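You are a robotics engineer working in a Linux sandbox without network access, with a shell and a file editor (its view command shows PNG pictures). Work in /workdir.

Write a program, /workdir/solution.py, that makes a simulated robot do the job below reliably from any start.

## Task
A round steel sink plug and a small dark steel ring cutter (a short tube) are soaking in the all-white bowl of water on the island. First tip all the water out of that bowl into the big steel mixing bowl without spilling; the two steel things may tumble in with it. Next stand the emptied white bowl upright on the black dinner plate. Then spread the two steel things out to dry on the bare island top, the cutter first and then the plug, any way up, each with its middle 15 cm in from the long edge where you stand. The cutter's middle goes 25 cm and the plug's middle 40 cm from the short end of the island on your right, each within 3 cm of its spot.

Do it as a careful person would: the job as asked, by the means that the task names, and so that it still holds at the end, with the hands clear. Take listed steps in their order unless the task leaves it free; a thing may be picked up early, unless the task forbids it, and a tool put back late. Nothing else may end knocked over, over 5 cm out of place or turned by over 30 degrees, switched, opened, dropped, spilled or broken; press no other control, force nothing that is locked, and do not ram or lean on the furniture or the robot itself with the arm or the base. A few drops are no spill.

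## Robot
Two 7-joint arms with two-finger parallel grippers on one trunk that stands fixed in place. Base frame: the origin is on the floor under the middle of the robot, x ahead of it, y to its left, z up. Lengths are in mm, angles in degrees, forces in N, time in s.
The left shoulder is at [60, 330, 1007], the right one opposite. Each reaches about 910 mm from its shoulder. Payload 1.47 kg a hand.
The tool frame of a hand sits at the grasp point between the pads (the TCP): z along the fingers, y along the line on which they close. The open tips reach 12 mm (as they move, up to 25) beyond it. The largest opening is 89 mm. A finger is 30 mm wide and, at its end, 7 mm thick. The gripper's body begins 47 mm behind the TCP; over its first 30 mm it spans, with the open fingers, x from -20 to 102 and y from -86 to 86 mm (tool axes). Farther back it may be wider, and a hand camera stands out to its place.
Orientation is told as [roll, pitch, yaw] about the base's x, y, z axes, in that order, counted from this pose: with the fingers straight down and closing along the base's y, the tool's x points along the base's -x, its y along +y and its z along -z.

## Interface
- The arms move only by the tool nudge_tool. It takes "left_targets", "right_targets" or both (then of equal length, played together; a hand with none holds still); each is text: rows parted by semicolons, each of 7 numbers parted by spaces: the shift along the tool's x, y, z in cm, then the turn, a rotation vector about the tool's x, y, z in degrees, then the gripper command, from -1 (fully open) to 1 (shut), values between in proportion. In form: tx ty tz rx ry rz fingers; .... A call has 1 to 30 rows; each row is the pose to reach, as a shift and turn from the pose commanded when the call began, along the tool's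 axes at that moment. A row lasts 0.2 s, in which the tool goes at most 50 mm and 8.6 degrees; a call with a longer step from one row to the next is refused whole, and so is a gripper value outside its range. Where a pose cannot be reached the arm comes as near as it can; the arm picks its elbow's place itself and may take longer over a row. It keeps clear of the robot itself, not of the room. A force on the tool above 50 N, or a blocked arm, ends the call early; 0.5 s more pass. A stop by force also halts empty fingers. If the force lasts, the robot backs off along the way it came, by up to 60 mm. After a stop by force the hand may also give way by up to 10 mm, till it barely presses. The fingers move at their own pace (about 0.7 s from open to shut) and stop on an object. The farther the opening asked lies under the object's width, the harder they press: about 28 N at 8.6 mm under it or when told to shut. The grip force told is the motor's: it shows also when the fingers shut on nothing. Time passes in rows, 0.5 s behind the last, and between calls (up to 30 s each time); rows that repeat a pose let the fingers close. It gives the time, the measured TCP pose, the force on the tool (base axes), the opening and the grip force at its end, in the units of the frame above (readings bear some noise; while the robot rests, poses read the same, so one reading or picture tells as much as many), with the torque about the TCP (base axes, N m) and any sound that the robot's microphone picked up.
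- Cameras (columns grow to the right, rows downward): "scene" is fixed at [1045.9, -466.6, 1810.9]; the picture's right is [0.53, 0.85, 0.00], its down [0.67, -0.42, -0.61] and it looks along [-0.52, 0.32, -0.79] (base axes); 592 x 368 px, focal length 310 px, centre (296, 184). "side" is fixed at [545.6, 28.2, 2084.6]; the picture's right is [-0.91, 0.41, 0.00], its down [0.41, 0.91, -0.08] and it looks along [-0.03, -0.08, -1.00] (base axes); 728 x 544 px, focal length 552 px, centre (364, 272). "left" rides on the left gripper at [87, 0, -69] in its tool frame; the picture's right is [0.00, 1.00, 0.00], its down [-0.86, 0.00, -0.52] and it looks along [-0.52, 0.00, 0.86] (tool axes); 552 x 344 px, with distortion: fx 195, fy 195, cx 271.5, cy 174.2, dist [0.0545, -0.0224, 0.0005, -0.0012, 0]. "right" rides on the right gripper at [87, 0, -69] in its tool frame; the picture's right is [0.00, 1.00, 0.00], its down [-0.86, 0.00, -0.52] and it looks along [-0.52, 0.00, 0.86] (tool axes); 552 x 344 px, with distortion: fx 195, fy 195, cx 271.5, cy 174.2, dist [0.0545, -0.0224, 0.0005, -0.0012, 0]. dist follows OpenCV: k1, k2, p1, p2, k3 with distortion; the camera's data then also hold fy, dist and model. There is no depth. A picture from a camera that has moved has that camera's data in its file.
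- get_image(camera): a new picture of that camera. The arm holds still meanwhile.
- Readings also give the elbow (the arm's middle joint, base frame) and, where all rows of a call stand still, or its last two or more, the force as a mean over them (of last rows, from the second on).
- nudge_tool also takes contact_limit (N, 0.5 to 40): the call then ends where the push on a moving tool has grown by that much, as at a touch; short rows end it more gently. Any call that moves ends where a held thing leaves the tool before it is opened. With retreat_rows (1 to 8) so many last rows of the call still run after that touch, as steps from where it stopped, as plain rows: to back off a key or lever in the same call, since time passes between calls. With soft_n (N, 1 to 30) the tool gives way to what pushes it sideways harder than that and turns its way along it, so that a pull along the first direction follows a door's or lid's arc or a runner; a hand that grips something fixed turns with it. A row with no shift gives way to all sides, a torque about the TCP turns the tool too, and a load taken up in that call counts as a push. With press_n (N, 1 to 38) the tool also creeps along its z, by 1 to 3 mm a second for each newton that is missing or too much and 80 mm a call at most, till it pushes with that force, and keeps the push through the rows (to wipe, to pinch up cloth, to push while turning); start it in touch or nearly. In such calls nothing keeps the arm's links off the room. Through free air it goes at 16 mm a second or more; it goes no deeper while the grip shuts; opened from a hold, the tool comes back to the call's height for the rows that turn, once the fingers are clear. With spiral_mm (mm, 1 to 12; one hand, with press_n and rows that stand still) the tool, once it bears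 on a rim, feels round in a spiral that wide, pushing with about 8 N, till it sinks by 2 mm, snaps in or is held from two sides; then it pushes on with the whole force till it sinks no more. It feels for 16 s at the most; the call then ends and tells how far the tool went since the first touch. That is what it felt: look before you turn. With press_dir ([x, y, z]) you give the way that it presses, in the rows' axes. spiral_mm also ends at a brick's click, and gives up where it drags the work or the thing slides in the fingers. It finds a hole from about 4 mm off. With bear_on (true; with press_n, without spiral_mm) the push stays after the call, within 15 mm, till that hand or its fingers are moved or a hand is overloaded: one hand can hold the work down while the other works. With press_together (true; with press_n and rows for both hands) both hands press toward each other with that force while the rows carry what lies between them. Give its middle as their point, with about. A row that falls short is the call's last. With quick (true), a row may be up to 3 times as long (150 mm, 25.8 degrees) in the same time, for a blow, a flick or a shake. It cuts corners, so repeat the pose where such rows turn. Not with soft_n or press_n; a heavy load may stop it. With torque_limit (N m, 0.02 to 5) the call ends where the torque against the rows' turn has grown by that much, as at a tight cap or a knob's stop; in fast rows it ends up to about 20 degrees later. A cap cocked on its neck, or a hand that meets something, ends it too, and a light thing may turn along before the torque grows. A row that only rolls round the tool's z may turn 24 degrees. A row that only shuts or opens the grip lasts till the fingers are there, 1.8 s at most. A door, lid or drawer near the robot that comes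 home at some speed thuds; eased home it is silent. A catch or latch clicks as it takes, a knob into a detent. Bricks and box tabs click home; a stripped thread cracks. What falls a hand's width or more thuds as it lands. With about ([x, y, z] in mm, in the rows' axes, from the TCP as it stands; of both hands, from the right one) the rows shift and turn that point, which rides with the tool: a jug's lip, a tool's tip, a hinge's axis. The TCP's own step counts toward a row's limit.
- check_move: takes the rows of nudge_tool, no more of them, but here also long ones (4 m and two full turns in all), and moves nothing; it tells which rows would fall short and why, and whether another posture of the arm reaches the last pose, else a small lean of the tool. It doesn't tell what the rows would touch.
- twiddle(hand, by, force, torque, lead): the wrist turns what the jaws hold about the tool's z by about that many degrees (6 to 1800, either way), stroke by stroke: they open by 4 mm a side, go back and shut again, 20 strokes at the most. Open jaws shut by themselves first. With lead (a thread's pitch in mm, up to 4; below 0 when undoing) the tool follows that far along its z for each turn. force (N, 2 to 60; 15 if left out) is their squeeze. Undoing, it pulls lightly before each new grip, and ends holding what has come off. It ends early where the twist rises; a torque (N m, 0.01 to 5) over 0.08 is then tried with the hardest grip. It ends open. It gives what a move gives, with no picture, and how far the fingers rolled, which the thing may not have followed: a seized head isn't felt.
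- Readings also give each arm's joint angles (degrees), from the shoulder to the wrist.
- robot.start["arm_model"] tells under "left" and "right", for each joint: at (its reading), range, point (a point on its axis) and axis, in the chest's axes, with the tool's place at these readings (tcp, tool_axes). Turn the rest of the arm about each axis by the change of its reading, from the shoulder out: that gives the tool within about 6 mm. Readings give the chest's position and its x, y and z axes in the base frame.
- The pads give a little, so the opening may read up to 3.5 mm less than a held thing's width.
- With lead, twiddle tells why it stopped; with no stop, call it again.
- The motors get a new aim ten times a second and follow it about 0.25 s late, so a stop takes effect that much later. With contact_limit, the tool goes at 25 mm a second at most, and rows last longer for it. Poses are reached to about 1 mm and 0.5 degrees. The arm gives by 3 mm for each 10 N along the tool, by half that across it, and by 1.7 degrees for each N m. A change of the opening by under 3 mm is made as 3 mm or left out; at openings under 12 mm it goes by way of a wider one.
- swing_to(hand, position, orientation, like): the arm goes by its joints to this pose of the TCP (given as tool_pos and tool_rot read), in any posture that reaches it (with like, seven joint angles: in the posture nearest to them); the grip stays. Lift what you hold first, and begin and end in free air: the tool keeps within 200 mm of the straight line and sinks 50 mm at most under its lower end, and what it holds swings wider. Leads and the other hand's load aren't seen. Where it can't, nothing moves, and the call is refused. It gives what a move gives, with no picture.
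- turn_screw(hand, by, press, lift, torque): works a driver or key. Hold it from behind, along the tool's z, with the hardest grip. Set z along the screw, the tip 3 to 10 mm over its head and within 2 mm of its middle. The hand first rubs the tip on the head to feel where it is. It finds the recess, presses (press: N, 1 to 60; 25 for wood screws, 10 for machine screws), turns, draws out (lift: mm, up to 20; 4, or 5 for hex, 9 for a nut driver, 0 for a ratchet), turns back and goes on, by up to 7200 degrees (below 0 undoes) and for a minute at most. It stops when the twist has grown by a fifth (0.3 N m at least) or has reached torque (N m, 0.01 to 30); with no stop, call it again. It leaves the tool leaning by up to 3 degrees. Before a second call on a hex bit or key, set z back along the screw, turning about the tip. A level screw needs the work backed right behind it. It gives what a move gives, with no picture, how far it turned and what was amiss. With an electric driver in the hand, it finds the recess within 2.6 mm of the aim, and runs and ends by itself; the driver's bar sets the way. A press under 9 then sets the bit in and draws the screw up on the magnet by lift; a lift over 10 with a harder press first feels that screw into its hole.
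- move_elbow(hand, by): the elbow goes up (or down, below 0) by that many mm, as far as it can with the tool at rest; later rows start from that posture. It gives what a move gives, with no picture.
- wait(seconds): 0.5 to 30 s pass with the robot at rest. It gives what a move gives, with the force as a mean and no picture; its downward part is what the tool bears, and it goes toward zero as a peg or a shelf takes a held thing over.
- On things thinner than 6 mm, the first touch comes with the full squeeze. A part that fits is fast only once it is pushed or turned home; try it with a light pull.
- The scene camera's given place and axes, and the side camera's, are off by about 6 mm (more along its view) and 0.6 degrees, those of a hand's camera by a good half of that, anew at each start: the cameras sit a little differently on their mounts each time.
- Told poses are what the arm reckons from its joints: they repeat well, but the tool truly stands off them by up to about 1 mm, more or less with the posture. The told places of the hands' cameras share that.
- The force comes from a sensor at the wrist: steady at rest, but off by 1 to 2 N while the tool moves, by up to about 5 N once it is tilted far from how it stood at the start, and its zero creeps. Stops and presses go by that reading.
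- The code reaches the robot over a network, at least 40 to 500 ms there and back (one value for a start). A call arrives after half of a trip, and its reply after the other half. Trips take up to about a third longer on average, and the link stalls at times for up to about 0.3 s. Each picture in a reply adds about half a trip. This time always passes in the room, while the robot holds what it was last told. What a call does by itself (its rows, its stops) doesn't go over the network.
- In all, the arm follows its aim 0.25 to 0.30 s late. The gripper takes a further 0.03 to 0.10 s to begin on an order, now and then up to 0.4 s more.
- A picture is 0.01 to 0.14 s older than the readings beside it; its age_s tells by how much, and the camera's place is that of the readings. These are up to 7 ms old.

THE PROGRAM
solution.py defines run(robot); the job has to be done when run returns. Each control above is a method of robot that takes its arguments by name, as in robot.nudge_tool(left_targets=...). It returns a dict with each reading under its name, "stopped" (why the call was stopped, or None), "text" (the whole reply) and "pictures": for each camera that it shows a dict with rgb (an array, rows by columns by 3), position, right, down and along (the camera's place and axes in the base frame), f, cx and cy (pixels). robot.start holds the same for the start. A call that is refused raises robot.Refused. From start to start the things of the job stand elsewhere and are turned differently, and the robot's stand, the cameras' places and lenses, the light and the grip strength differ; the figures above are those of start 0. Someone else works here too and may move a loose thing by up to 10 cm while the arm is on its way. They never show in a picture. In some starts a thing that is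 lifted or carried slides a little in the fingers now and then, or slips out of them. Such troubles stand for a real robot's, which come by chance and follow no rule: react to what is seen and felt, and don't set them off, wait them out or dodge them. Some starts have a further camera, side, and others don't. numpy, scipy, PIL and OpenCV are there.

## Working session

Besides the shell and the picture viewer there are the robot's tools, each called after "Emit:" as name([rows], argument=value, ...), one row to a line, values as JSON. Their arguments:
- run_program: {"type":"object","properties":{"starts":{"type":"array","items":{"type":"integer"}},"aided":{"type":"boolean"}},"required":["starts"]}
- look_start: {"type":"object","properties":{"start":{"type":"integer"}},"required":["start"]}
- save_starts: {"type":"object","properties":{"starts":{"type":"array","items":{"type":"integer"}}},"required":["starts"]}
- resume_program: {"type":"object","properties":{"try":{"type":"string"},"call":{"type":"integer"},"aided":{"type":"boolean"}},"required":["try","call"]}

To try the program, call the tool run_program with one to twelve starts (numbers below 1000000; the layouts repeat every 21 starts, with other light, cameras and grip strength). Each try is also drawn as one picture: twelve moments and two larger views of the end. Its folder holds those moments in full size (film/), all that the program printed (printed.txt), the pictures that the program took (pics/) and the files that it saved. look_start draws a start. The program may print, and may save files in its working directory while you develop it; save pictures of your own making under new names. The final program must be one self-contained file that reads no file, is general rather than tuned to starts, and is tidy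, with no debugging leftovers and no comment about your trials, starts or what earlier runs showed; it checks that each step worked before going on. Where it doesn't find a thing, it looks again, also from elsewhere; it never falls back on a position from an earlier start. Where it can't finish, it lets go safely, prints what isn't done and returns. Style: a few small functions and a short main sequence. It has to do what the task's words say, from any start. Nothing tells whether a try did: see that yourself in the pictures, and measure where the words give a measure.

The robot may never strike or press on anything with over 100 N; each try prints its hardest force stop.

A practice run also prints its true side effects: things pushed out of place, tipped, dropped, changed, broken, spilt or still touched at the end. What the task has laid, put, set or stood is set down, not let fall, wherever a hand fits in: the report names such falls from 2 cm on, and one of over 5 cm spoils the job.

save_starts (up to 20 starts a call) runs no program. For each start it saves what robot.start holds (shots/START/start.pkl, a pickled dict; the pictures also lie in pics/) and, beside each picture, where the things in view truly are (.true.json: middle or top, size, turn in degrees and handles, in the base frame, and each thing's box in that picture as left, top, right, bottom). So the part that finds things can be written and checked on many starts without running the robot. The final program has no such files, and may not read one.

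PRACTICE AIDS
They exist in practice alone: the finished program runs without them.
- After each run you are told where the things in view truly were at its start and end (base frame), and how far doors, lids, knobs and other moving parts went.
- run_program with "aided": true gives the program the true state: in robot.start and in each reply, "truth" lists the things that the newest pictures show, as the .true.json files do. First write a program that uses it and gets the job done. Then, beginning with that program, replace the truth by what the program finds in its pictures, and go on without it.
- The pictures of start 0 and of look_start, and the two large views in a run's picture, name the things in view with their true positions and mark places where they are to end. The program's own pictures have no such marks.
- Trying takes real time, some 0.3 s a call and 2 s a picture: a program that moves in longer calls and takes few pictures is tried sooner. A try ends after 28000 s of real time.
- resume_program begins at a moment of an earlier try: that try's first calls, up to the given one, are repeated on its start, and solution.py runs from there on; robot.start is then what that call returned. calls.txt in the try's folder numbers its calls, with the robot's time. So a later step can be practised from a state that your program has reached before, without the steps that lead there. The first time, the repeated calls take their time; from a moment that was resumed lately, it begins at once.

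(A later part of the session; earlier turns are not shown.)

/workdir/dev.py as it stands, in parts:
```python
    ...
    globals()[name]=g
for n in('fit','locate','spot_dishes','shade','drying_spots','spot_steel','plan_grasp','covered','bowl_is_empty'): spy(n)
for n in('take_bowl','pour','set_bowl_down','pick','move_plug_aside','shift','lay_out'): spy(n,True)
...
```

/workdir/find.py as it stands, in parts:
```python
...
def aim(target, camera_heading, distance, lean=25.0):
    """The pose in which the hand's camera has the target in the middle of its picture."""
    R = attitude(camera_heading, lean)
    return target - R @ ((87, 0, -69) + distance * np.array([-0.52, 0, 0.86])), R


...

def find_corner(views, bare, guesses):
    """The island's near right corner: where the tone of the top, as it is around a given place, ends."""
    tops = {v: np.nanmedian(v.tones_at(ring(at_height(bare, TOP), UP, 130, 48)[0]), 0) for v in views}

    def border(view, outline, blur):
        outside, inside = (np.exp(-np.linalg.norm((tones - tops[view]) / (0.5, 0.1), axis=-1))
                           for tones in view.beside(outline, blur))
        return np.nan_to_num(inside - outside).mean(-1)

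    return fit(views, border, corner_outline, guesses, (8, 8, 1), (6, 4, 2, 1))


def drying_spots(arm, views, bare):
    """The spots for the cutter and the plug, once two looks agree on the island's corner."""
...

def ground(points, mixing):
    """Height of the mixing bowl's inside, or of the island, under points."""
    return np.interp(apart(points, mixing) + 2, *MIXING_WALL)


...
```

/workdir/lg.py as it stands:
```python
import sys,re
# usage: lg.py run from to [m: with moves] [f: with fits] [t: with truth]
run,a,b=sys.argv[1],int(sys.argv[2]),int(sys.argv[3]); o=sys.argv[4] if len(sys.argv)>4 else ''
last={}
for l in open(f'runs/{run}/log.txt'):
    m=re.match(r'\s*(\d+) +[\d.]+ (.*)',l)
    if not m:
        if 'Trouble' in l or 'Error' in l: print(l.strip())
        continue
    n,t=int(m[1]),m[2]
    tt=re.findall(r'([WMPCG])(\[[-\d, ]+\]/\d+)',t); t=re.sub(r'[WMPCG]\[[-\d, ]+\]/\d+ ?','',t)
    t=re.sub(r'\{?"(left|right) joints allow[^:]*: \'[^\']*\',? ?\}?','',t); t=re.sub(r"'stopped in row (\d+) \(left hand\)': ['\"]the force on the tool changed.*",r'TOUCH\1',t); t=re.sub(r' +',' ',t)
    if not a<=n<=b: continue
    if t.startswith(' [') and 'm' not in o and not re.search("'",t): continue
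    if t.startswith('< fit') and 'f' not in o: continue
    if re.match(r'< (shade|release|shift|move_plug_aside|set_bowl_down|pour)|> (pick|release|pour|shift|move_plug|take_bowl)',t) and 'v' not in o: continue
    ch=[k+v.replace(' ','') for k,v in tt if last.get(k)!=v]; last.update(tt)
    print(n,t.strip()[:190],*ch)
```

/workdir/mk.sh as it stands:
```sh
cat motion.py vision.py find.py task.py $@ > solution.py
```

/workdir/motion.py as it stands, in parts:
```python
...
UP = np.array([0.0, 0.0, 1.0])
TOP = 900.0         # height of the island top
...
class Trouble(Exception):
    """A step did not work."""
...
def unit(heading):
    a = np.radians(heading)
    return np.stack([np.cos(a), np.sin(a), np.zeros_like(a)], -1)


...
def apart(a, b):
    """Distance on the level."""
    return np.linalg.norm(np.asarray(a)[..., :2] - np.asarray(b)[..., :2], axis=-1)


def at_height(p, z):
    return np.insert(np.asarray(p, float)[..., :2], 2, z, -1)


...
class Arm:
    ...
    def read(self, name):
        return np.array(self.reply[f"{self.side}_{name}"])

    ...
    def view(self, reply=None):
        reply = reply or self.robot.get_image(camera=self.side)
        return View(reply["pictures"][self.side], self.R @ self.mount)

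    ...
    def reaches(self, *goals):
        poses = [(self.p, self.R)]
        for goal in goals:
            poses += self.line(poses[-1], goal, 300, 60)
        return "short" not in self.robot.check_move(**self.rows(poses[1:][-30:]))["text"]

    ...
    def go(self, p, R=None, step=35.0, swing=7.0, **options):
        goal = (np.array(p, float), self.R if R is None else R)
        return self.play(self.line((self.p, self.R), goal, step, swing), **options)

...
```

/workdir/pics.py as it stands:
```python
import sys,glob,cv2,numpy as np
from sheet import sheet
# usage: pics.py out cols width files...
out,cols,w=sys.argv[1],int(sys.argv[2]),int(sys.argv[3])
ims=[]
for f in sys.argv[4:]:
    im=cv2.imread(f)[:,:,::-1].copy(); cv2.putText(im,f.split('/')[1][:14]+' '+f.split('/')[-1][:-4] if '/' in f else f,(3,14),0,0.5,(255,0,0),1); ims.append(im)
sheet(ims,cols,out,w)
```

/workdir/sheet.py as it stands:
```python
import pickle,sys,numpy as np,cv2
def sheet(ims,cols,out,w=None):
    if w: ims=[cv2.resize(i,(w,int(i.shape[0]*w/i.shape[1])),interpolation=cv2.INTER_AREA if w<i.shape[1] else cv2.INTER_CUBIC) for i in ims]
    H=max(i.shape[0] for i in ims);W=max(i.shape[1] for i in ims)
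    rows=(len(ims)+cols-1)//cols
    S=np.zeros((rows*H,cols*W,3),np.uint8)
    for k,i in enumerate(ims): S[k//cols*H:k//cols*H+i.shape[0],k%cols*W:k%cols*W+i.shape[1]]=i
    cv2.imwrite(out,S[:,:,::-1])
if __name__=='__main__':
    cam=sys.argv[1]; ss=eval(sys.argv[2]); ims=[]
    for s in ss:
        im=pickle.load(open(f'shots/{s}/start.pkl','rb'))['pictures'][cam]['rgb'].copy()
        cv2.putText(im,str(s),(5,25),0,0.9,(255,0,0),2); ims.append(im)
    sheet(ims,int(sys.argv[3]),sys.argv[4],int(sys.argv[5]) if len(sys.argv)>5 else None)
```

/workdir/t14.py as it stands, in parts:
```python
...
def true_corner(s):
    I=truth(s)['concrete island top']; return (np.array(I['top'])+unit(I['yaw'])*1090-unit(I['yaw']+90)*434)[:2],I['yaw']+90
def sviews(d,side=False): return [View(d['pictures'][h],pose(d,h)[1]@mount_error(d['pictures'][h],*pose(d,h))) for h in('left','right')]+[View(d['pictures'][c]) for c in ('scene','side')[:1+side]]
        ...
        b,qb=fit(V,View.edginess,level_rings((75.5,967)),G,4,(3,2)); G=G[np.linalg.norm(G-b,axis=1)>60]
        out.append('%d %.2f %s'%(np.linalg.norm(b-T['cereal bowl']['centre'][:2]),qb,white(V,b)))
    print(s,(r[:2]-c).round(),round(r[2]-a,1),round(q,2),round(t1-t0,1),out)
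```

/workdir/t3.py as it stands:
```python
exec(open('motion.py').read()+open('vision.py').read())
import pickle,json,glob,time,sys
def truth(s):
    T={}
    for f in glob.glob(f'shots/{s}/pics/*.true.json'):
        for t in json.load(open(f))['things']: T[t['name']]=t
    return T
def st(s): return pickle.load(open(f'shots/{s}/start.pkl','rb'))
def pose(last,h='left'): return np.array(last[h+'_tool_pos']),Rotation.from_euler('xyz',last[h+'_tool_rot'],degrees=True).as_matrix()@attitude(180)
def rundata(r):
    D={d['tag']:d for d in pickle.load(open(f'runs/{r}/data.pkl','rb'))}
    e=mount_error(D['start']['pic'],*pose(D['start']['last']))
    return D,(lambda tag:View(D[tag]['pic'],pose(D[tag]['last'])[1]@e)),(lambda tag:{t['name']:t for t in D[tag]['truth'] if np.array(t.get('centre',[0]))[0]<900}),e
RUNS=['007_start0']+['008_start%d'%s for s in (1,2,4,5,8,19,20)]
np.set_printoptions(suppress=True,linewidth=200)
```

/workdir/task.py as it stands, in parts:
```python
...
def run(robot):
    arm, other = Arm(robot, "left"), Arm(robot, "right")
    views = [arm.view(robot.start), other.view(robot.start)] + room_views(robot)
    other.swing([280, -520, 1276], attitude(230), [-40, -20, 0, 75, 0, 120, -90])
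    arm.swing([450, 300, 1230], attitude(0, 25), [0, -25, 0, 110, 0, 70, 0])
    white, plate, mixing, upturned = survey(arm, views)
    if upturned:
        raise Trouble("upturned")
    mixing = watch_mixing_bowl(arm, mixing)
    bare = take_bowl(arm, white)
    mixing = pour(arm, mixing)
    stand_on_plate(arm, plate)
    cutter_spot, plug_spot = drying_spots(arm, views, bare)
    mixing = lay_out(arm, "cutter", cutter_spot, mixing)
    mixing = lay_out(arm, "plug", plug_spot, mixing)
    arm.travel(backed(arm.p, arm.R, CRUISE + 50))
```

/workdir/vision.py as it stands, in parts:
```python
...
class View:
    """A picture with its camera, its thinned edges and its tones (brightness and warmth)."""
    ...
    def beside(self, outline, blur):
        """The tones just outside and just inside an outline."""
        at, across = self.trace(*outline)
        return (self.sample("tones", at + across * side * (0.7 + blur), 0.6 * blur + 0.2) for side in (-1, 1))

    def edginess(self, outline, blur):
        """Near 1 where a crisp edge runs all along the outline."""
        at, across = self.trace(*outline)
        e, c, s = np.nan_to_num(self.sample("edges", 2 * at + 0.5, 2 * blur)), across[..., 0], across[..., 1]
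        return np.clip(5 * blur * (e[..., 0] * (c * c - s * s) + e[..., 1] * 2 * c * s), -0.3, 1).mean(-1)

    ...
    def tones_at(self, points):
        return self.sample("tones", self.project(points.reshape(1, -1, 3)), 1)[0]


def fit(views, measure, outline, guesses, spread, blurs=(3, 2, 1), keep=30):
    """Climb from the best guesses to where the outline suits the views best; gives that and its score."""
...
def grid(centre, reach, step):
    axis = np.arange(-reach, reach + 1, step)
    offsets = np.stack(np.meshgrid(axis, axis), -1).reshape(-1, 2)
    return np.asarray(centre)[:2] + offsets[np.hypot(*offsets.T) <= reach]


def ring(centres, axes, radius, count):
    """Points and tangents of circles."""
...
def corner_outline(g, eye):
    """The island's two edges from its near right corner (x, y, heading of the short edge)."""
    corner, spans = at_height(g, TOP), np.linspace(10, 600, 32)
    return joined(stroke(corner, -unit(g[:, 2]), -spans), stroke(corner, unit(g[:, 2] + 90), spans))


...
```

View /workdir/v/c1.png

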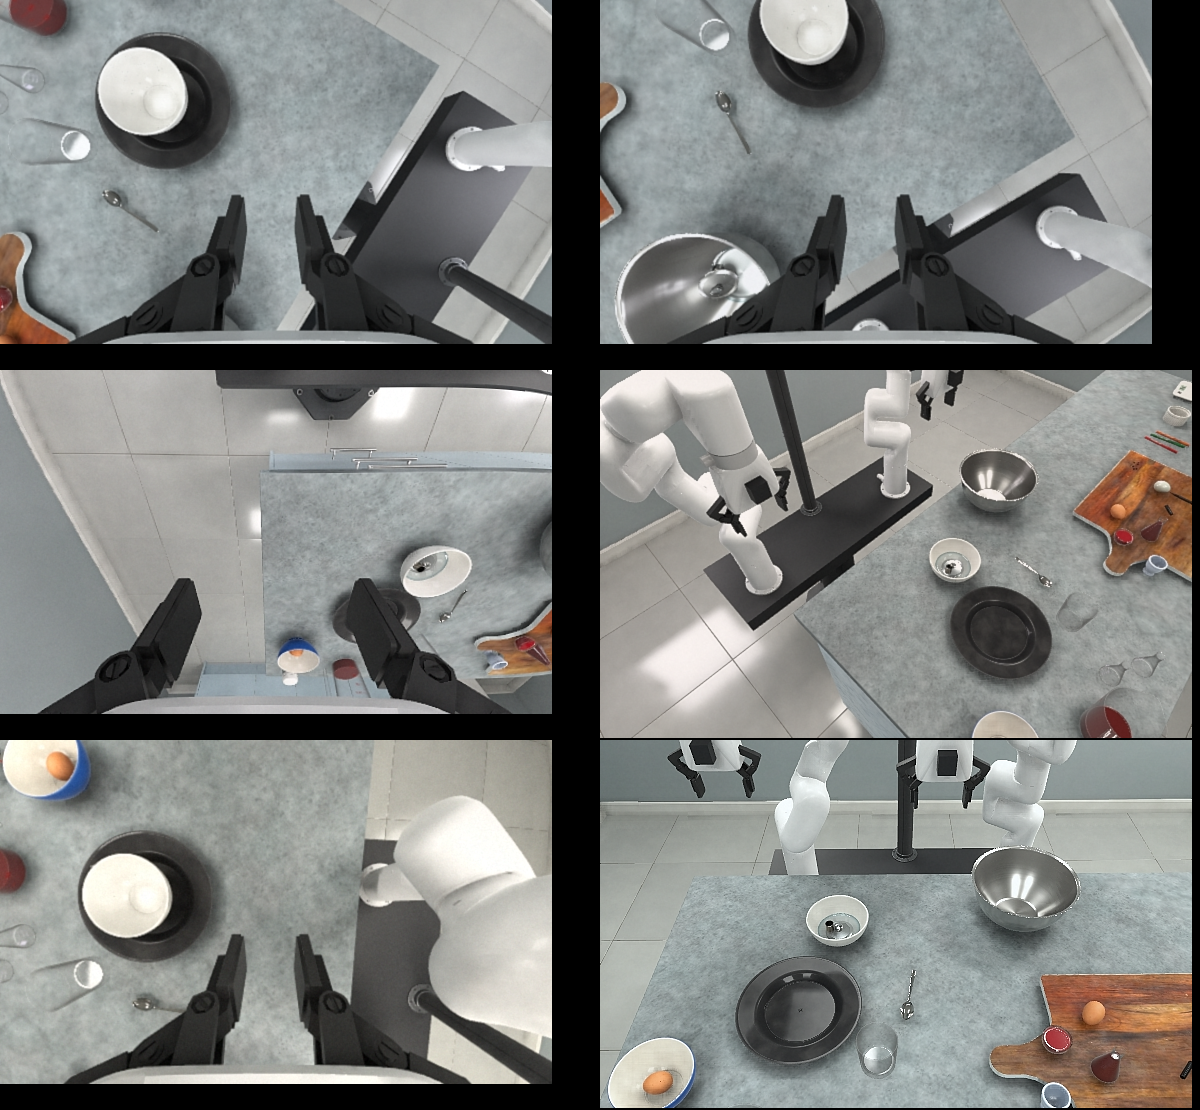

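```bash
cd /workdir && cat > t18.py <<'E'
exec(open('t14.py').read().split("def find_corner")[0]); exec(open('find.py').read())
def mk(views,bare):
    tops = {v: np.nanmedian(v.tones_at(ring(at_height(bare, TOP), UP, 130, 48)[0]), 0) for v in views}
    def border(view, outline, blur):
        outside, inside = (np.exp(-np.linalg.norm((tones - tops[view]) / (0.5, 0.1), axis=-1)) for tones in view.beside(outline, blur))
        return np.nan_to_num(inside - outside).mean(-1)
    return border
guesses = np.array([[*xy, a] for a in np.arange(-60, 61, 4.0) for xy in grid((350, -350), 480, 20)])
for s in eval(sys.argv[1]):
    d=st(s); T=truth(s); V=sviews(d); c,a=true_corner(s); b=mk(V,np.array(T['cereal bowl']['centre'][:2]))
    out=[]
    for name,m in (('b',b),('e',View.edginess),('be',lambda v,o,bl:b(v,o,bl)+v.edginess(o,bl))):
        t0=time.time(); r,q=fit(V,m,corner_outline,guesses,(8,8,1),(6,4,2,1))
        out.append('%s %s %.1f q%.2f'%(name,(r[:2]-c).round().astype(int),r[2]-a,q))
    g=np.array([[*c,a]])
    print(s,c.round(),*out,'| per view',[round(float(v.edginess(corner_outline(g,0),2)[0]),2) for v in V],round(time.time()-t0,1),flush=True)
E
(python3 t18.py "range(0,21)" > v/a.txt &  python3 t18.py "range(21,40)" > v/b.txt; wait); cat v/a.txt v/b.txt
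```

```text
0 [ 380. -460.] b [-2 -3] 0.2 q0.25 e [-11  -1] 0.1 q0.62 be [-11  -1] 0.1 q0.82 | per view [0.59, 0.75, 0.59] 4.9
1 [ 380. -410.] b [0 1] 0.0 q0.30 e [-1  1] -0.0 q0.59 be [0 1] -0.0 q0.89 | per view [0.57, 0.79, 0.67] 4.8
2 [ 380. -360.] b [17 -2] 0.5 q0.25 e [-1 -1] 0.3 q0.47 be [-1 -1] 0.3 q0.66 | per view [0.41, 0.57, 0.68] 4.8
3 [ 330. -460.] b [ 1 -6] 0.4 q0.20 e [-7 -4] 0.2 q0.54 be [ 1 -4] 0.2 q0.72 | per view [0.68, 0.81, 0.47] 4.8
4 [ 330. -360.] b [ 0 -2] 0.1 q0.24 e [-3  0] -0.2 q0.65 be [-2  0] -0.2 q0.89 | per view [0.62, 0.87, 0.79] 4.7
5 [594.  14.] b [3 2] 0.5 q0.20 e [-6 -2] -0.4 q0.38 be [-5 -2] -0.3 q0.55 | per view [0.52, 0.46, 0.48] 4.5
6 [ 330. -360.] b [ 1 -6] 0.1 q0.20 e [  1 223] -0.0 q0.48 be [ 0 -4] -0.1 q0.63 | per view [0.55, 0.58, 0.26] 4.7
7 [ 330. -360.] b [-3 -3] 0.3 q0.19 e [-13   0] 0.2 q0.51 be [-14   0] 0.0 q0.68 | per view [0.43, 0.81, 0.45] 4.6
8 [ 380. -410.] b [-2 -2] 0.0 q0.30 e [-13  -2] 0.2 q0.55 be [-1 -2] 0.2 q0.81 | per view [0.38, 0.54, 0.87] 4.6
9 [ 330. -360.] b [-18   0] 0.1 q0.22 e [-13   3] -0.3 q0.57 be [-13   3] -0.3 q0.76 | per view [0.54, 0.64, 0.5] 5.0
10 [ 380. -360.] b [-4  0] 0.1 q0.15 e [ -32 -171] -0.8 q0.33 be [ -3 493] 0.0 q0.47 | per view [0.36, 0.52, 0.04] 4.7
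11 [ 330. -460.] b [-2 -7] -0.3 q0.24 e [  1 197] -0.1 q0.47 be [ 0 -6] -0.2 q0.65 | per view [0.44, 0.54, 0.49] 5.1
12 [ 180. -610.] b [-24  -5] -0.5 q0.12 e [326  -2] -1.1 q0.27 be [-15 -12] 0.6 q0.42 | per view [0.24, 0.17, 0.3] 5.2
13 [ 330. -460.] b [-2  3] 0.1 q0.23 e [  -3 -119] -0.1 q0.52 be [-3  7] -0.2 q0.71 | per view [0.51, 0.7, 0.52] 4.9
14 [ 380. -410.] b [-4 -5] 0.0 q0.27 e [-4 -4] -0.1 q0.59 be [-5 -4] -0.1 q0.85 | per view [0.43, 0.68, 0.62] 4.9
15 [ 380. -410.] b [-23   0] 0.4 q0.20 e [-17  20] -0.3 q0.41 be [-19  20] -0.5 q0.57 | per view [0.52, 0.45, 0.15] 5.0
16 [ 380. -360.] b [-1 -3] 0.0 q0.21 e [  -1 -129] 0.1 q0.43 be [-1 -2] 0.0 q0.61 | per view [0.45, 0.78, 0.19] 4.8
17 [ 330. -460.] b [-2 -1] -0.1 q0.28 e [-11  -1] -0.2 q0.65 be [-3 -1] -0.2 q0.92 | per view [0.57, 0.69, 0.84] 4.8
18 [ 330. -360.] b [ 0 -2] -0.1 q0.16 e [-7 -2] -0.4 q0.44 be [ 0 -3] 0.0 q0.58 | per view [0.68, 0.72, 0.2] 4.6
19 [ 330. -460.] b [1 0] 0.3 q0.21 e [-7  3] 0.1 q0.58 be [0 3] 0.1 q0.76 | per view [0.58, 0.78, 0.73] 4.5
20 [ 330. -410.] b [-16  -6] 0.2 q0.26 e [-15  -3] -0.1 q0.42 be [-16  -3] -0.2 q0.66 | per view [0.57, 0.44, 0.28] 4.3
21 [ 380. -460.] b [-3 -6] 0.0 q0.22 e [-3 -1] -0.1 q0.42 be [-3 -1] -0.1 q0.64 | per view [0.49, 0.66, 0.23] 5.1
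22 [ 380. -410.] b [-2 -7] -0.1 q0.33 e [-11  -8] 0.0 q0.50 be [-2 -6] -0.2 q0.82 | per view [0.44, 0.77, 0.62] 4.8
23 [ 380. -360.] b [-1  0] 0.1 q0.29 e [-2 -1] 0.1 q0.57 be [-1 -1] 0.1 q0.87 | per view [0.43, 0.69, 0.77] 4.5
24 [ 330. -460.] b [ 18 -25] 1.3 q0.19 e [ -1 -20] 0.1 q0.34 be [ -1 -19] 0.1 q0.49 | per view [0.51, 0.64, 0.28] 4.7
25 [ 330. -360.] b [-2 -3] -0.2 q0.23 e [-10  -1] -0.5 q0.41 be [-2 -3] -0.2 q0.67 | per view [0.56, 0.78, 0.15] 4.7
26 [594.  14.] b [-10  -2] -0.8 q0.21 e [ 4 -7] -0.0 q0.41 be [ 3 -7] -0.1 q0.59 | per view [0.51, 0.55, 0.23] 4.6
27 [ 330. -360.] b [ 1 -6] 0.6 q0.16 e [-8  0] 0.2 q0.51 be [-8 -4] 0.1 q0.66 | per view [0.51, 0.59, 0.58] 4.6
28 [ 330. -360.] b [ 1 -5] 0.1 q0.21 e [-7  1] -0.8 q0.55 be [-6  0] -0.7 q0.71 | per view [0.6, 0.84, 0.56] 4.6
29 [ 380. -410.] b [ 3 -4] 0.3 q0.21 e [-11 -81] 0.0 q0.52 be [-11  -2] -0.0 q0.59 | per view [0.51, 0.57, 0.34] 4.6
30 [ 330. -360.] b [-1 -1] -0.2 q0.21 e [-3  3] -0.5 q0.49 be [-3  2] -0.5 q0.69 | per view [0.58, 0.75, 0.49] 4.7
31 [ 380. -360.] b [-2 -3] -0.3 q0.25 e [-3 -2] -0.5 q0.44 be [-3 -2] -0.5 q0.68 | per view [0.29, 0.61, 0.63] 4.9
32 [ 330. -460.] b [11 -3] -0.1 q0.24 e [-1 -2] 0.1 q0.54 be [ 0 -3] 0.2 q0.72 | per view [0.58, 0.75, 0.59] 4.9
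33 [ 180. -610.] b [ -7 -18] -0.1 q0.14 e [ -5 -18] -0.0 q0.23 be [ -6 -18] -0.0 q0.37 | per view [0.07, 0.24, 0.39] 5.1
34 [ 330. -460.] b [ 1 -3] -0.1 q0.27 e [-2 -2] -0.5 q0.45 be [-1 -3] -0.3 q0.72 | per view [0.59, 0.74, 0.37] 4.8
35 [ 380. -410.] b [-18   3] 0.3 q0.21 e [-10   6] 0.3 q0.46 be [-11   4] 0.4 q0.61 | per view [0.5, 0.76, 0.27] 4.9
36 [ 380. -410.] b [-2 -1] -0.1 q0.15 e [-11 228] -0.0 q0.43 be [-12 489] -0.1 q0.51 | per view [0.47, 0.56, -0.01] 4.9
37 [ 380. -360.] b [-2 -2] 0.1 q0.25 e [-2  0] 0.1 q0.46 be [-2 -1] 0.1 q0.69 | per view [0.62, 0.8, 0.34] 4.7
38 [ 330. -460.] b [ 1 -8] 0.3 q0.25 e [ 0 -1] 0.1 q0.53 be [ 0 -2] 0.1 q0.77 | per view [0.65, 0.8, 0.53] 4.6
39 [ 330. -360.] b [-2 -2] -0.1 q0.17 e [-6  0] -0.2 q0.40 be [-6 -1] -0.2 q0.55 | per view [0.4, 0.85, 0.03] 4.6
```

```bash
cd /workdir && python3 - <<'E'
s=open('find.py').read()
a=s.index('def find_corner'); b=s.index('def ground')
new='''def on_island(corner, inward, along):
    return at_height(corner, TOP) + inward * unit(corner[2]) + along * unit(corner[2] + 90)


def spot_corner(views, bowl):
    """Roughly the island's near right corner: where the tone of the top, as it is around a bowl, ends."""
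    tops = {v: np.nanmedian(v.tones_at(ring(at_height(bowl, TOP), UP, 130, 48)[0]), 0) for v in views}

    def border(view, outline, blur):
        outside, inside = (np.exp(-np.linalg.norm((tones - tops[view]) / (0.5, 0.1), axis=-1))
                           for tones in view.beside(outline, blur))
        return np.nan_to_num(inside - outside).mean(-1)

    guesses = np.array([[*xy, a] for a in np.arange(-60, 61, 4.0) for xy in grid((350, -350), 480, 20)])
    return fit(views, border, corner_outline, guesses, (8, 8, 1), (6, 4, 2, 1))[0]


def find_corner(arm, views, bowl):
    """The corner from several looks down on it: only edges at the top's height agree between them."""
    close, rough = [], spot_corner(views, bowl)
    for inward, along in ((110, 260), (240, 320), (170, 400), (60, 340), (280, 440)):
        look = aim(on_island(rough, inward, along), rough[2] - 90, 430, 45)
        if not (arm.reaches(look) and arm.go(*look)):
            continue
        close.append(arm.view())
        if len(close) > 1:
            guesses = np.array([[*xy, rough[2] + a] for a in np.arange(-3, 3.1, 0.5) for xy in grid(rough, 40, 4)])
            corner, score = fit(close, View.edginess, corner_outline, guesses, (2, 2, 0.3))
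            if score > 0.45 and apart(corner, rough) < 40:
                return corner
            rough = spot_corner(views + close, bowl)
    raise Trouble("the island's corner was not found")


'''
open('find.py','w').write(s[:a]+new+s[b:])
s=open('task.py').read()
s=s.replace('''    if upturned:
        raise Trouble("upturned")
''','''    corner = find_corner(arm, views, white)
    if STOP_EARLY:
        return
    if upturned:
        raise Trouble("upturned")
''').replace('''    cutter_spot, plug_spot = drying_spots(arm, views, bare)
''','''    cutter_spot, plug_spot = on_island(corner, 150, 250), on_island(corner, 150, 400)
''')
open('task.py','w').write(s)
s=open('dev.py').read().replace("'drying_spots'","'find_corner','spot_corner'")
open('dev.py','w').write(s)
E
echo "STOP_EARLY=True" > early.py; sh mk.sh dev.py early.py
```

```text
(no output)
```

Emit:
run_program(starts=[4,12,5,10,15,24,33,36], aided=true)

```text
start 4: the program ran to its end; ended at 28 s after 10 calls; force stops 0; side effects: none; picture: runs/011_start4/film.png
truly, at the start (base frame, mm): cereal bowl middle [560.0, 70.0, 934.0], turned -90.0 degrees; steel mixing bowl middle [464.0, 406.0, 962.0], turned 171.0 degrees; dinner plate middle [780.0, 0.0, 912.0], turned -90.0 degrees; dark steel cookie cutter middle [560.0, 48.0, 930.0], turned -90.0 degrees; concrete island top top [764.0, 730.0, 900.0], turned -90.0 degrees; plug middle [560.0, 70.0, 921.0], turned -90.0 degrees
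truly, at the end (base frame, mm): cereal bowl middle [560.0, 70.0, 934.0], turned -90.0 degrees; steel mixing bowl middle [464.0, 406.0, 962.0], turned 171.0 degrees; dinner plate middle [780.0, 0.0, 912.0], turned -90.0 degrees; dark steel cookie cutter middle [560.0, 48.0, 930.0], turned -90.0 degrees; concrete island top top [764.0, 730.0, 900.0], turned -90.0 degrees; plug middle [560.0, 70.0, 921.0], turned -90.0 degrees; teaspoon middle [740.0, 240.0, 907.0], turned -10.0 degrees; tumbler middle [900.0, 170.0, 946.0], turned -90.0 degrees

start 12: the program ran to its end; ended at 31 s after 11 calls; force stops 0; side effects: none; picture: runs/011_start12/film.png
truly, at the start (base frame, mm): cereal bowl middle [410.0, -180.0, 934.0], turned -90.0 degrees; steel mixing bowl middle [342.0, 276.0, 962.0], turned 5.0 degrees; dinner plate middle [630.0, -250.0, 912.0], turned -90.0 degrees; dark steel cookie cutter middle [410.0, -202.0, 930.0], turned -90.0 degrees; concrete island top top [614.0, 480.0, 900.0], turned -90.0 degrees; plug middle [410.0, -180.0, 921.0], turned -90.0 degrees; teaspoon middle [590.0, -10.0, 907.0], turned -10.0 degrees
truly, at the end (base frame, mm): cereal bowl middle [410.0, -180.0, 934.0], turned -90.0 degrees; steel mixing bowl middle [342.0, 276.0, 962.0], turned 5.0 degrees; dinner plate middle [630.0, -250.0, 912.0], turned -90.0 degrees; dark steel cookie cutter middle [410.0, -202.0, 930.0], turned -90.0 degrees; concrete island top top [614.0, 480.0, 900.0], turned -90.0 degrees; plug middle [410.0, -180.0, 921.0], turned -90.0 degrees; teaspoon middle [590.0, -10.0, 907.0], turned -10.0 degrees

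start 5: the program ran to its end; ended at 63 s after 19 calls; force stops 0; side effects: none; picture: runs/011_start5/film.png
truly, at the start (base frame, mm): cereal bowl middle [452.0, 481.0, 934.0], turned -45.0 degrees; steel mixing bowl middle [134.0, 658.0, 962.0], turned 163.0 degrees; dinner plate middle [658.0, 587.0, 912.0], turned -45.0 degrees; dark steel cookie cutter middle [468.0, 465.0, 930.0], turned -45.0 degrees; concrete island top top [130.0, 1092.0, 900.0], turned -45.0 degrees; plug middle [452.0, 481.0, 921.0], turned -45.0 degrees
truly, at the end (base frame, mm): cereal bowl middle [452.0, 481.0, 934.0], turned -45.0 degrees; steel mixing bowl middle [134.0, 658.0, 962.0], turned 163.0 degrees; dinner plate middle [658.0, 587.0, 912.0], turned -45.0 degrees; dark steel cookie cutter middle [468.0, 465.0, 930.0], turned -45.0 degrees; concrete island top top [130.0, 1092.0, 900.0], turned -45.0 degrees; plug middle [452.0, 481.0, 921.0], turned -45.0 degrees; teaspoon middle [460.0, 728.0, 907.0], turned 35.0 degrees; tumbler middle [622.0, 792.0, 946.0], turned -45.0 degrees
nd_corner(arm, views, white)
  File "solution.py", line 781, in g
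    o=f(*a,**k); log('<',name,short(o),'' if name=='fit' else tr()); return o
  File "solution.py", line 421, in find_corner
    raise Trouble("the island's corner was not found")
<run_path>.Trouble: the island's corner was not found

start 10: the program ran to its end; ended at 27 s after 10 calls; force stops 0; side effects: none; picture: runs/011_start10/film.png
truly, at the start (base frame, mm): cereal bowl middle [610.0, 70.0, 934.0], turned -90.0 degrees; steel mixing bowl middle [536.0, 393.0, 962.0], turned 172.0 degrees; dinner plate middle [830.0, 0.0, 912.0], turned -90.0 degrees; dark steel cookie cutter middle [610.0, 48.0, 930.0], turned -90.0 degrees; concrete island top top [814.0, 730.0, 900.0], turned -90.0 degrees; plug middle [610.0, 70.0, 921.0], turned -90.0 degrees
truly, at the end (base frame, mm): cereal bowl middle [610.0, 70.0, 934.0], turned -90.0 degrees; steel mixing bowl middle [536.0, 393.0, 962.0], turned 172.0 degrees; dinner plate middle [830.0, 0.0, 912.0], turned -90.0 degrees; dark steel cookie cutter middle [610.0, 48.0, 930.0], turned -90.0 degrees; concrete island top top [814.0, 730.0, 900.0], turned -90.0 degrees; plug middle [610.0, 70.0, 921.0], turned -90.0 degrees; teaspoon middle [790.0, 240.0, 907.0], turned -10.0 degrees; tumbler middle [950.0, 170.0, 946.0], turned -90.0 degrees

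start 15: the program ran to its end; ended at 67 s after 19 calls; force stops 0; side effects: none; picture: runs/011_start15/film.png
truly, at the start (base frame, mm): cereal bowl middle [610.0, 20.0, 934.0], turned -90.0 degrees; steel mixing bowl middle [568.0, 498.0, 962.0], turned 28.0 degrees; dinner plate middle [830.0, -50.0, 912.0], turned -90.0 degrees; dark steel cookie cutter middle [610.0, -2.0, 930.0], turned -90.0 degrees; concrete island top top [814.0, 680.0, 900.0], turned -90.0 degrees; plug middle [610.0, 20.0, 921.0], turned -90.0 degrees
truly, at the end (base frame, mm): cereal bowl middle [610.0, 20.0, 934.0], turned -90.0 degrees; steel mixing bowl middle [568.0, 498.0, 962.0], turned 28.0 degrees; dinner plate middle [830.0, -50.0, 912.0], turned -90.0 degrees; dark steel cookie cutter middle [610.0, -2.0, 930.0], turned -90.0 degrees; concrete island top top [814.0, 680.0, 900.0], turned -90.0 degrees; plug middle [610.0, 20.0, 921.0], turned -90.0 degrees; teaspoon middle [790.0, 190.0, 907.0], turned -10.0 degrees; tumbler middle [950.0, 120.0, 946.0], turned -90.0 degrees
nd_corner(arm, views, white)
  File "solution.py", line 781, in g
    o=f(*a,**k); log('<',name,short(o),'' if name=='fit' else tr()); return o
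  File "solution.py", line 421, in find_corner
    raise Trouble("the island's corner was not found")
<run_path>.Trouble: the island's corner was not found

start 24: the program ran to its end; ended at 28 s after 10 calls; force stops 0; side effects: none; picture: runs/011_start24/film.png
truly, at the start (base frame, mm): cereal bowl middle [560.0, -30.0, 934.0], turned -90.0 degrees; steel mixing bowl middle [477.0, 312.0, 962.0], turned -80.0 degrees; dinner plate middle [780.0, -100.0, 912.0], turned -90.0 degrees; dark steel cookie cutter middle [560.0, -52.0, 930.0], turned -90.0 degrees; concrete island top top [764.0, 630.0, 900.0], turned -90.0 degrees; plug middle [560.0, -30.0, 921.0], turned -90.0 degrees
truly, at the end (base frame, mm): cereal bowl middle [560.0, -30.0, 934.0], turned -90.0 degrees; steel mixing bowl middle [477.0, 312.0, 962.0], turned -80.0 degrees; dinner plate middle [780.0, -100.0, 912.0], turned -90.0 degrees; dark steel cookie cutter middle [560.0, -52.0, 930.0], turned -90.0 degrees; concrete island top top [764.0, 630.0, 900.0], turned -90.0 degrees; plug middle [560.0, -30.0, 921.0], turned -90.0 degrees; teaspoon middle [740.0, 140.0, 907.0], turned -10.0 degrees; tumbler middle [900.0, 70.0, 946.0], turned -90.0 degrees

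start 33: the program ran to its end; ended at 55 s after 17 calls; force stops 0; side effects: none; picture: runs/011_start33/film.png
truly, at the start (base frame, mm): cereal bowl middle [410.0, -180.0, 934.0], turned -90.0 degrees; steel mixing bowl middle [342.0, 276.0, 962.0], turned 5.0 degrees; dinner plate middle [630.0, -250.0, 912.0], turned -90.0 degrees; dark steel cookie cutter middle [410.0, -202.0, 930.0], turned -90.0 degrees; concrete island top top [614.0, 480.0, 900.0], turned -90.0 degrees; plug middle [410.0, -180.0, 921.0], turned -90.0 degrees; teaspoon middle [590.0, -10.0, 907.0], turned -10.0 degrees
truly, at the end (base frame, mm): cereal bowl middle [410.0, -180.0, 934.0], turned -90.0 degrees; steel mixing bowl middle [342.0, 276.0, 962.0], turned 5.0 degrees; dinner plate middle [630.0, -250.0, 912.0], turned -90.0 degrees; dark steel cookie cutter middle [410.0, -202.0, 930.0], turned -90.0 degrees; plug middle [410.0, -180.0, 921.0], turned -90.0 degrees; teaspoon middle [590.0, -10.0, 907.0], turned -10.0 degrees; tumbler middle [750.0, -80.0, 946.0], turned -90.0 degrees
nd_corner(arm, views, white)
  File "solution.py", line 781, in g
    o=f(*a,**k); log('<',name,short(o),'' if name=='fit' else tr()); return o
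  File "solution.py", line 421, in find_corner
    raise Trouble("the island's corner was not found")
<run_path>.Trouble: the island's corner was not found

start 36: the program ran to its end; ended at 59 s after 19 calls; force stops 0; side effects: none; picture: runs/011_start36/film.png
truly, at the start (base frame, mm): cereal bowl middle [610.0, 20.0, 934.0], turned -90.0 degrees; steel mixing bowl middle [568.0, 498.0, 962.0], turned 28.0 degrees; dinner plate middle [830.0, -50.0, 912.0], turned -90.0 degrees; dark steel cookie cutter middle [610.0, -2.0, 930.0], turned -90.0 degrees; concrete island top top [814.0, 680.0, 900.0], turned -90.0 degrees; plug middle [610.0, 20.0, 921.0], turned -90.0 degrees
truly, at the end (base frame, mm): cereal bowl middle [610.0, 20.0, 934.0], turned -90.0 degrees; steel mixing bowl middle [568.0, 498.0, 962.0], turned 28.0 degrees; dinner plate middle [830.0, -50.0, 912.0], turned -90.0 degrees; dark steel cookie cutter middle [610.0, -2.0, 930.0], turned -90.0 degrees; concrete island top top [814.0, 680.0, 900.0], turned -90.0 degrees; plug middle [610.0, 20.0, 921.0], turned -90.0 degrees; teaspoon middle [790.0, 190.0, 907.0], turned -10.0 degrees; tumbler middle [950.0, 120.0, 946.0], turned -90.0 degrees
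nd_corner(arm, views, white)
  File "solution.py", line 781, in g
    o=f(*a,**k); log('<',name,short(o),'' if name=='fit' else tr()); return o
  File "solution.py", line 421, in find_corner
    raise Trouble("the island's corner was not found")
<run_path>.Trouble: the island's corner was not found
```

```bash
cd /workdir && for s in 4 12 5 10 15 24 33 36; do echo == $s; python3 lg.py 011_start$s 3 85 f | grep -v "^<run\|raise"| grep -E "corner|fit \(\[ *[-0-9.]+ +[-0-9.]+ +[-0-9.]+ *\]|check" | cut -c1-90; done; ls runs/011_start15/pics/*left.png; python3 pics.py v/c1.png 3 460 $(ls runs/011_start15/pics/*left.png | sed -n 2,4p) $(ls runs/011_start5/pics/*left.png | sed -n 2,4p) $(ls runs/011_start33/pics/*left.png | sed -n 2,4p)
```

```text
== 4
4 < fit ([ 328.5 -366.5 -0. ] 0.25)
4 < spot_corner [ 328.5 -366.5 -0. ]
10 < fit ([ 330.6 -361.3 0.4] 0.52)
10 < find_corner [ 330.6 -361.3 0.4]
== 12
4 < fit ([ 180.5 -614.1 -0.2] 0.13)
4 < spot_corner [ 180.5 -614.1 -0.2]
5 check: left hand would fall short: row 3 (row 3: the arm would meet the other arm; short
11 < fit ([ 182.1 -608.9 0.4] 0.48)
11 < find_corner [ 182.1 -608.9 0.4]
== 5
4 < fit ([584.2 9.4 44.5] 0.18)
4 < spot_corner [584.2 9.4 44.5]
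10 < fit ([597. 10.7 44.9] 0.36)
10 < fit ([595.4 12. 44.9] 0.17)
10 < spot_corner [595.4 12. 44.9]
13 < fit ([597.2 10.6 44.9] 0.31)
13 < fit ([594.1 11.2 44.6] 0.19)
13 < spot_corner [594.1 11.2 44.6]
16 < fit ([597.5 10.7 44.9] 0.32)
16 < fit ([595.5 10.7 44.8] 0.20)
16 < spot_corner [595.5 10.7 44.8]
19 < fit ([597.5 10.8 44.9] 0.31)
19 < fit ([595.2 10.2 44.7] 0.22)
19 < spot_corner [595.2 10.2 44.7]
== 10
4 < fit ([ 373.3 -367.8 -0.1] 0.20)
4 < spot_corner [ 373.3 -367.8 -0.1]
10 < fit ([ 380.6 -364.8 0.1] 0.48)
10 < find_corner [ 380.6 -364.8 0.1]
== 15
4 < fit ([ 378.4 -409.2 0.2] 0.24)
4 < spot_corner [ 378.4 -409.2 0.2]
10 < fit ([ 379.5 -412.4 0. ] 0.44)
10 < fit ([ 378.4 -409.9 0.1] 0.26)
10 < spot_corner [ 378.4 -409.9 0.1]
13 < fit ([ 379.4 -412.5 0. ] 0.41)
13 < fit ([ 378.3 -410.7 -0. ] 0.27)
13 < spot_corner [ 378.3 -410.7 -0. ]
16 < fit ([ 379.4 -412.4 0. ] 0.41)
16 < fit ([ 378. -411. -0.] 0.28)
16 < spot_corner [ 378. -411. -0.]
19 < fit ([ 379.4 -412.5 0. ] 0.40)
19 < fit ([ 378.1 -411.1 -0.1] 0.29)
19 < spot_corner [ 378.1 -411.1 -0.1]
== 24
4 < fit ([ 342.7 -469.8 0.5] 0.21)
4 < spot_corner [ 342.7 -469.8 0.5]
10 < fit ([ 332.3 -457.7 -0.3] 0.45)
10 < find_corner [ 332.3 -457.7 -0.3]
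== 33
4 < fit ([ 173. -608.5 -0.1] 0.14)
4 < spot_corner [ 173. -608.5 -0.1]
5 check: left hand would fall short: row 3 (row 3: the arm would meet the other arm; short
11 < fit ([ 182.1 -612.1 0.2] 0.45)
11 < fit ([ 180.7 -610.6 0. ] 0.18)
11 < spot_corner [ 180.7 -610.6 0. ]
14 < fit ([ 182.1 -612.7 0.3] 0.37)
14 < fit ([ 180.9 -612.5 0.4] 0.17)
14 < spot_corner [ 180.9 -612.5 0.4]
17 < fit ([ 181.9 -612. 0.2] 0.39)
17 < fit ([ 180. -612.1 0.2] 0.19)
17 < spot_corner [ 180. -612.1 0.2]
== 36
4 < fit ([ 381.3 -403.5 0.4] 0.18)
4 < spot_corner [ 381.3 -403.5 0.4]
10 < fit ([ 383.2 -407.6 0.1] 0.43)
10 < fit ([ 380.5 -407.6 -0.1] 0.22)
10 < spot_corner [ 380.5 -407.6 -0.1]
13 < fit ([ 383.4 -407.5 0.1] 0.40)
13 < fit ([ 380.5 -407.2 -0.1] 0.23)
13 < spot_corner [ 380.5 -407.2 -0.1]
16 < fit ([ 383.2 -407.3 0.1] 0.40)
16 < fit ([ 380.5 -406.8 -0.1] 0.25)
16 < spot_corner [ 380.5 -406.8 -0.1]
19 < fit ([ 383.6 -407.4 0.1] 0.39)
19 < fit ([ 380.8 -406.7 -0.1] 0.25)
19 < spot_corner [ 380.8 -406.7 -0.1]
runs/011_start15/pics/000_left.png
runs/011_start15/pics/010_left.png
runs/011_start15/pics/013_left.png
runs/011_start15/pics/017_left.png
runs/011_start15/pics/021_left.png
runs/011_start15/pics/025_left.png
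```

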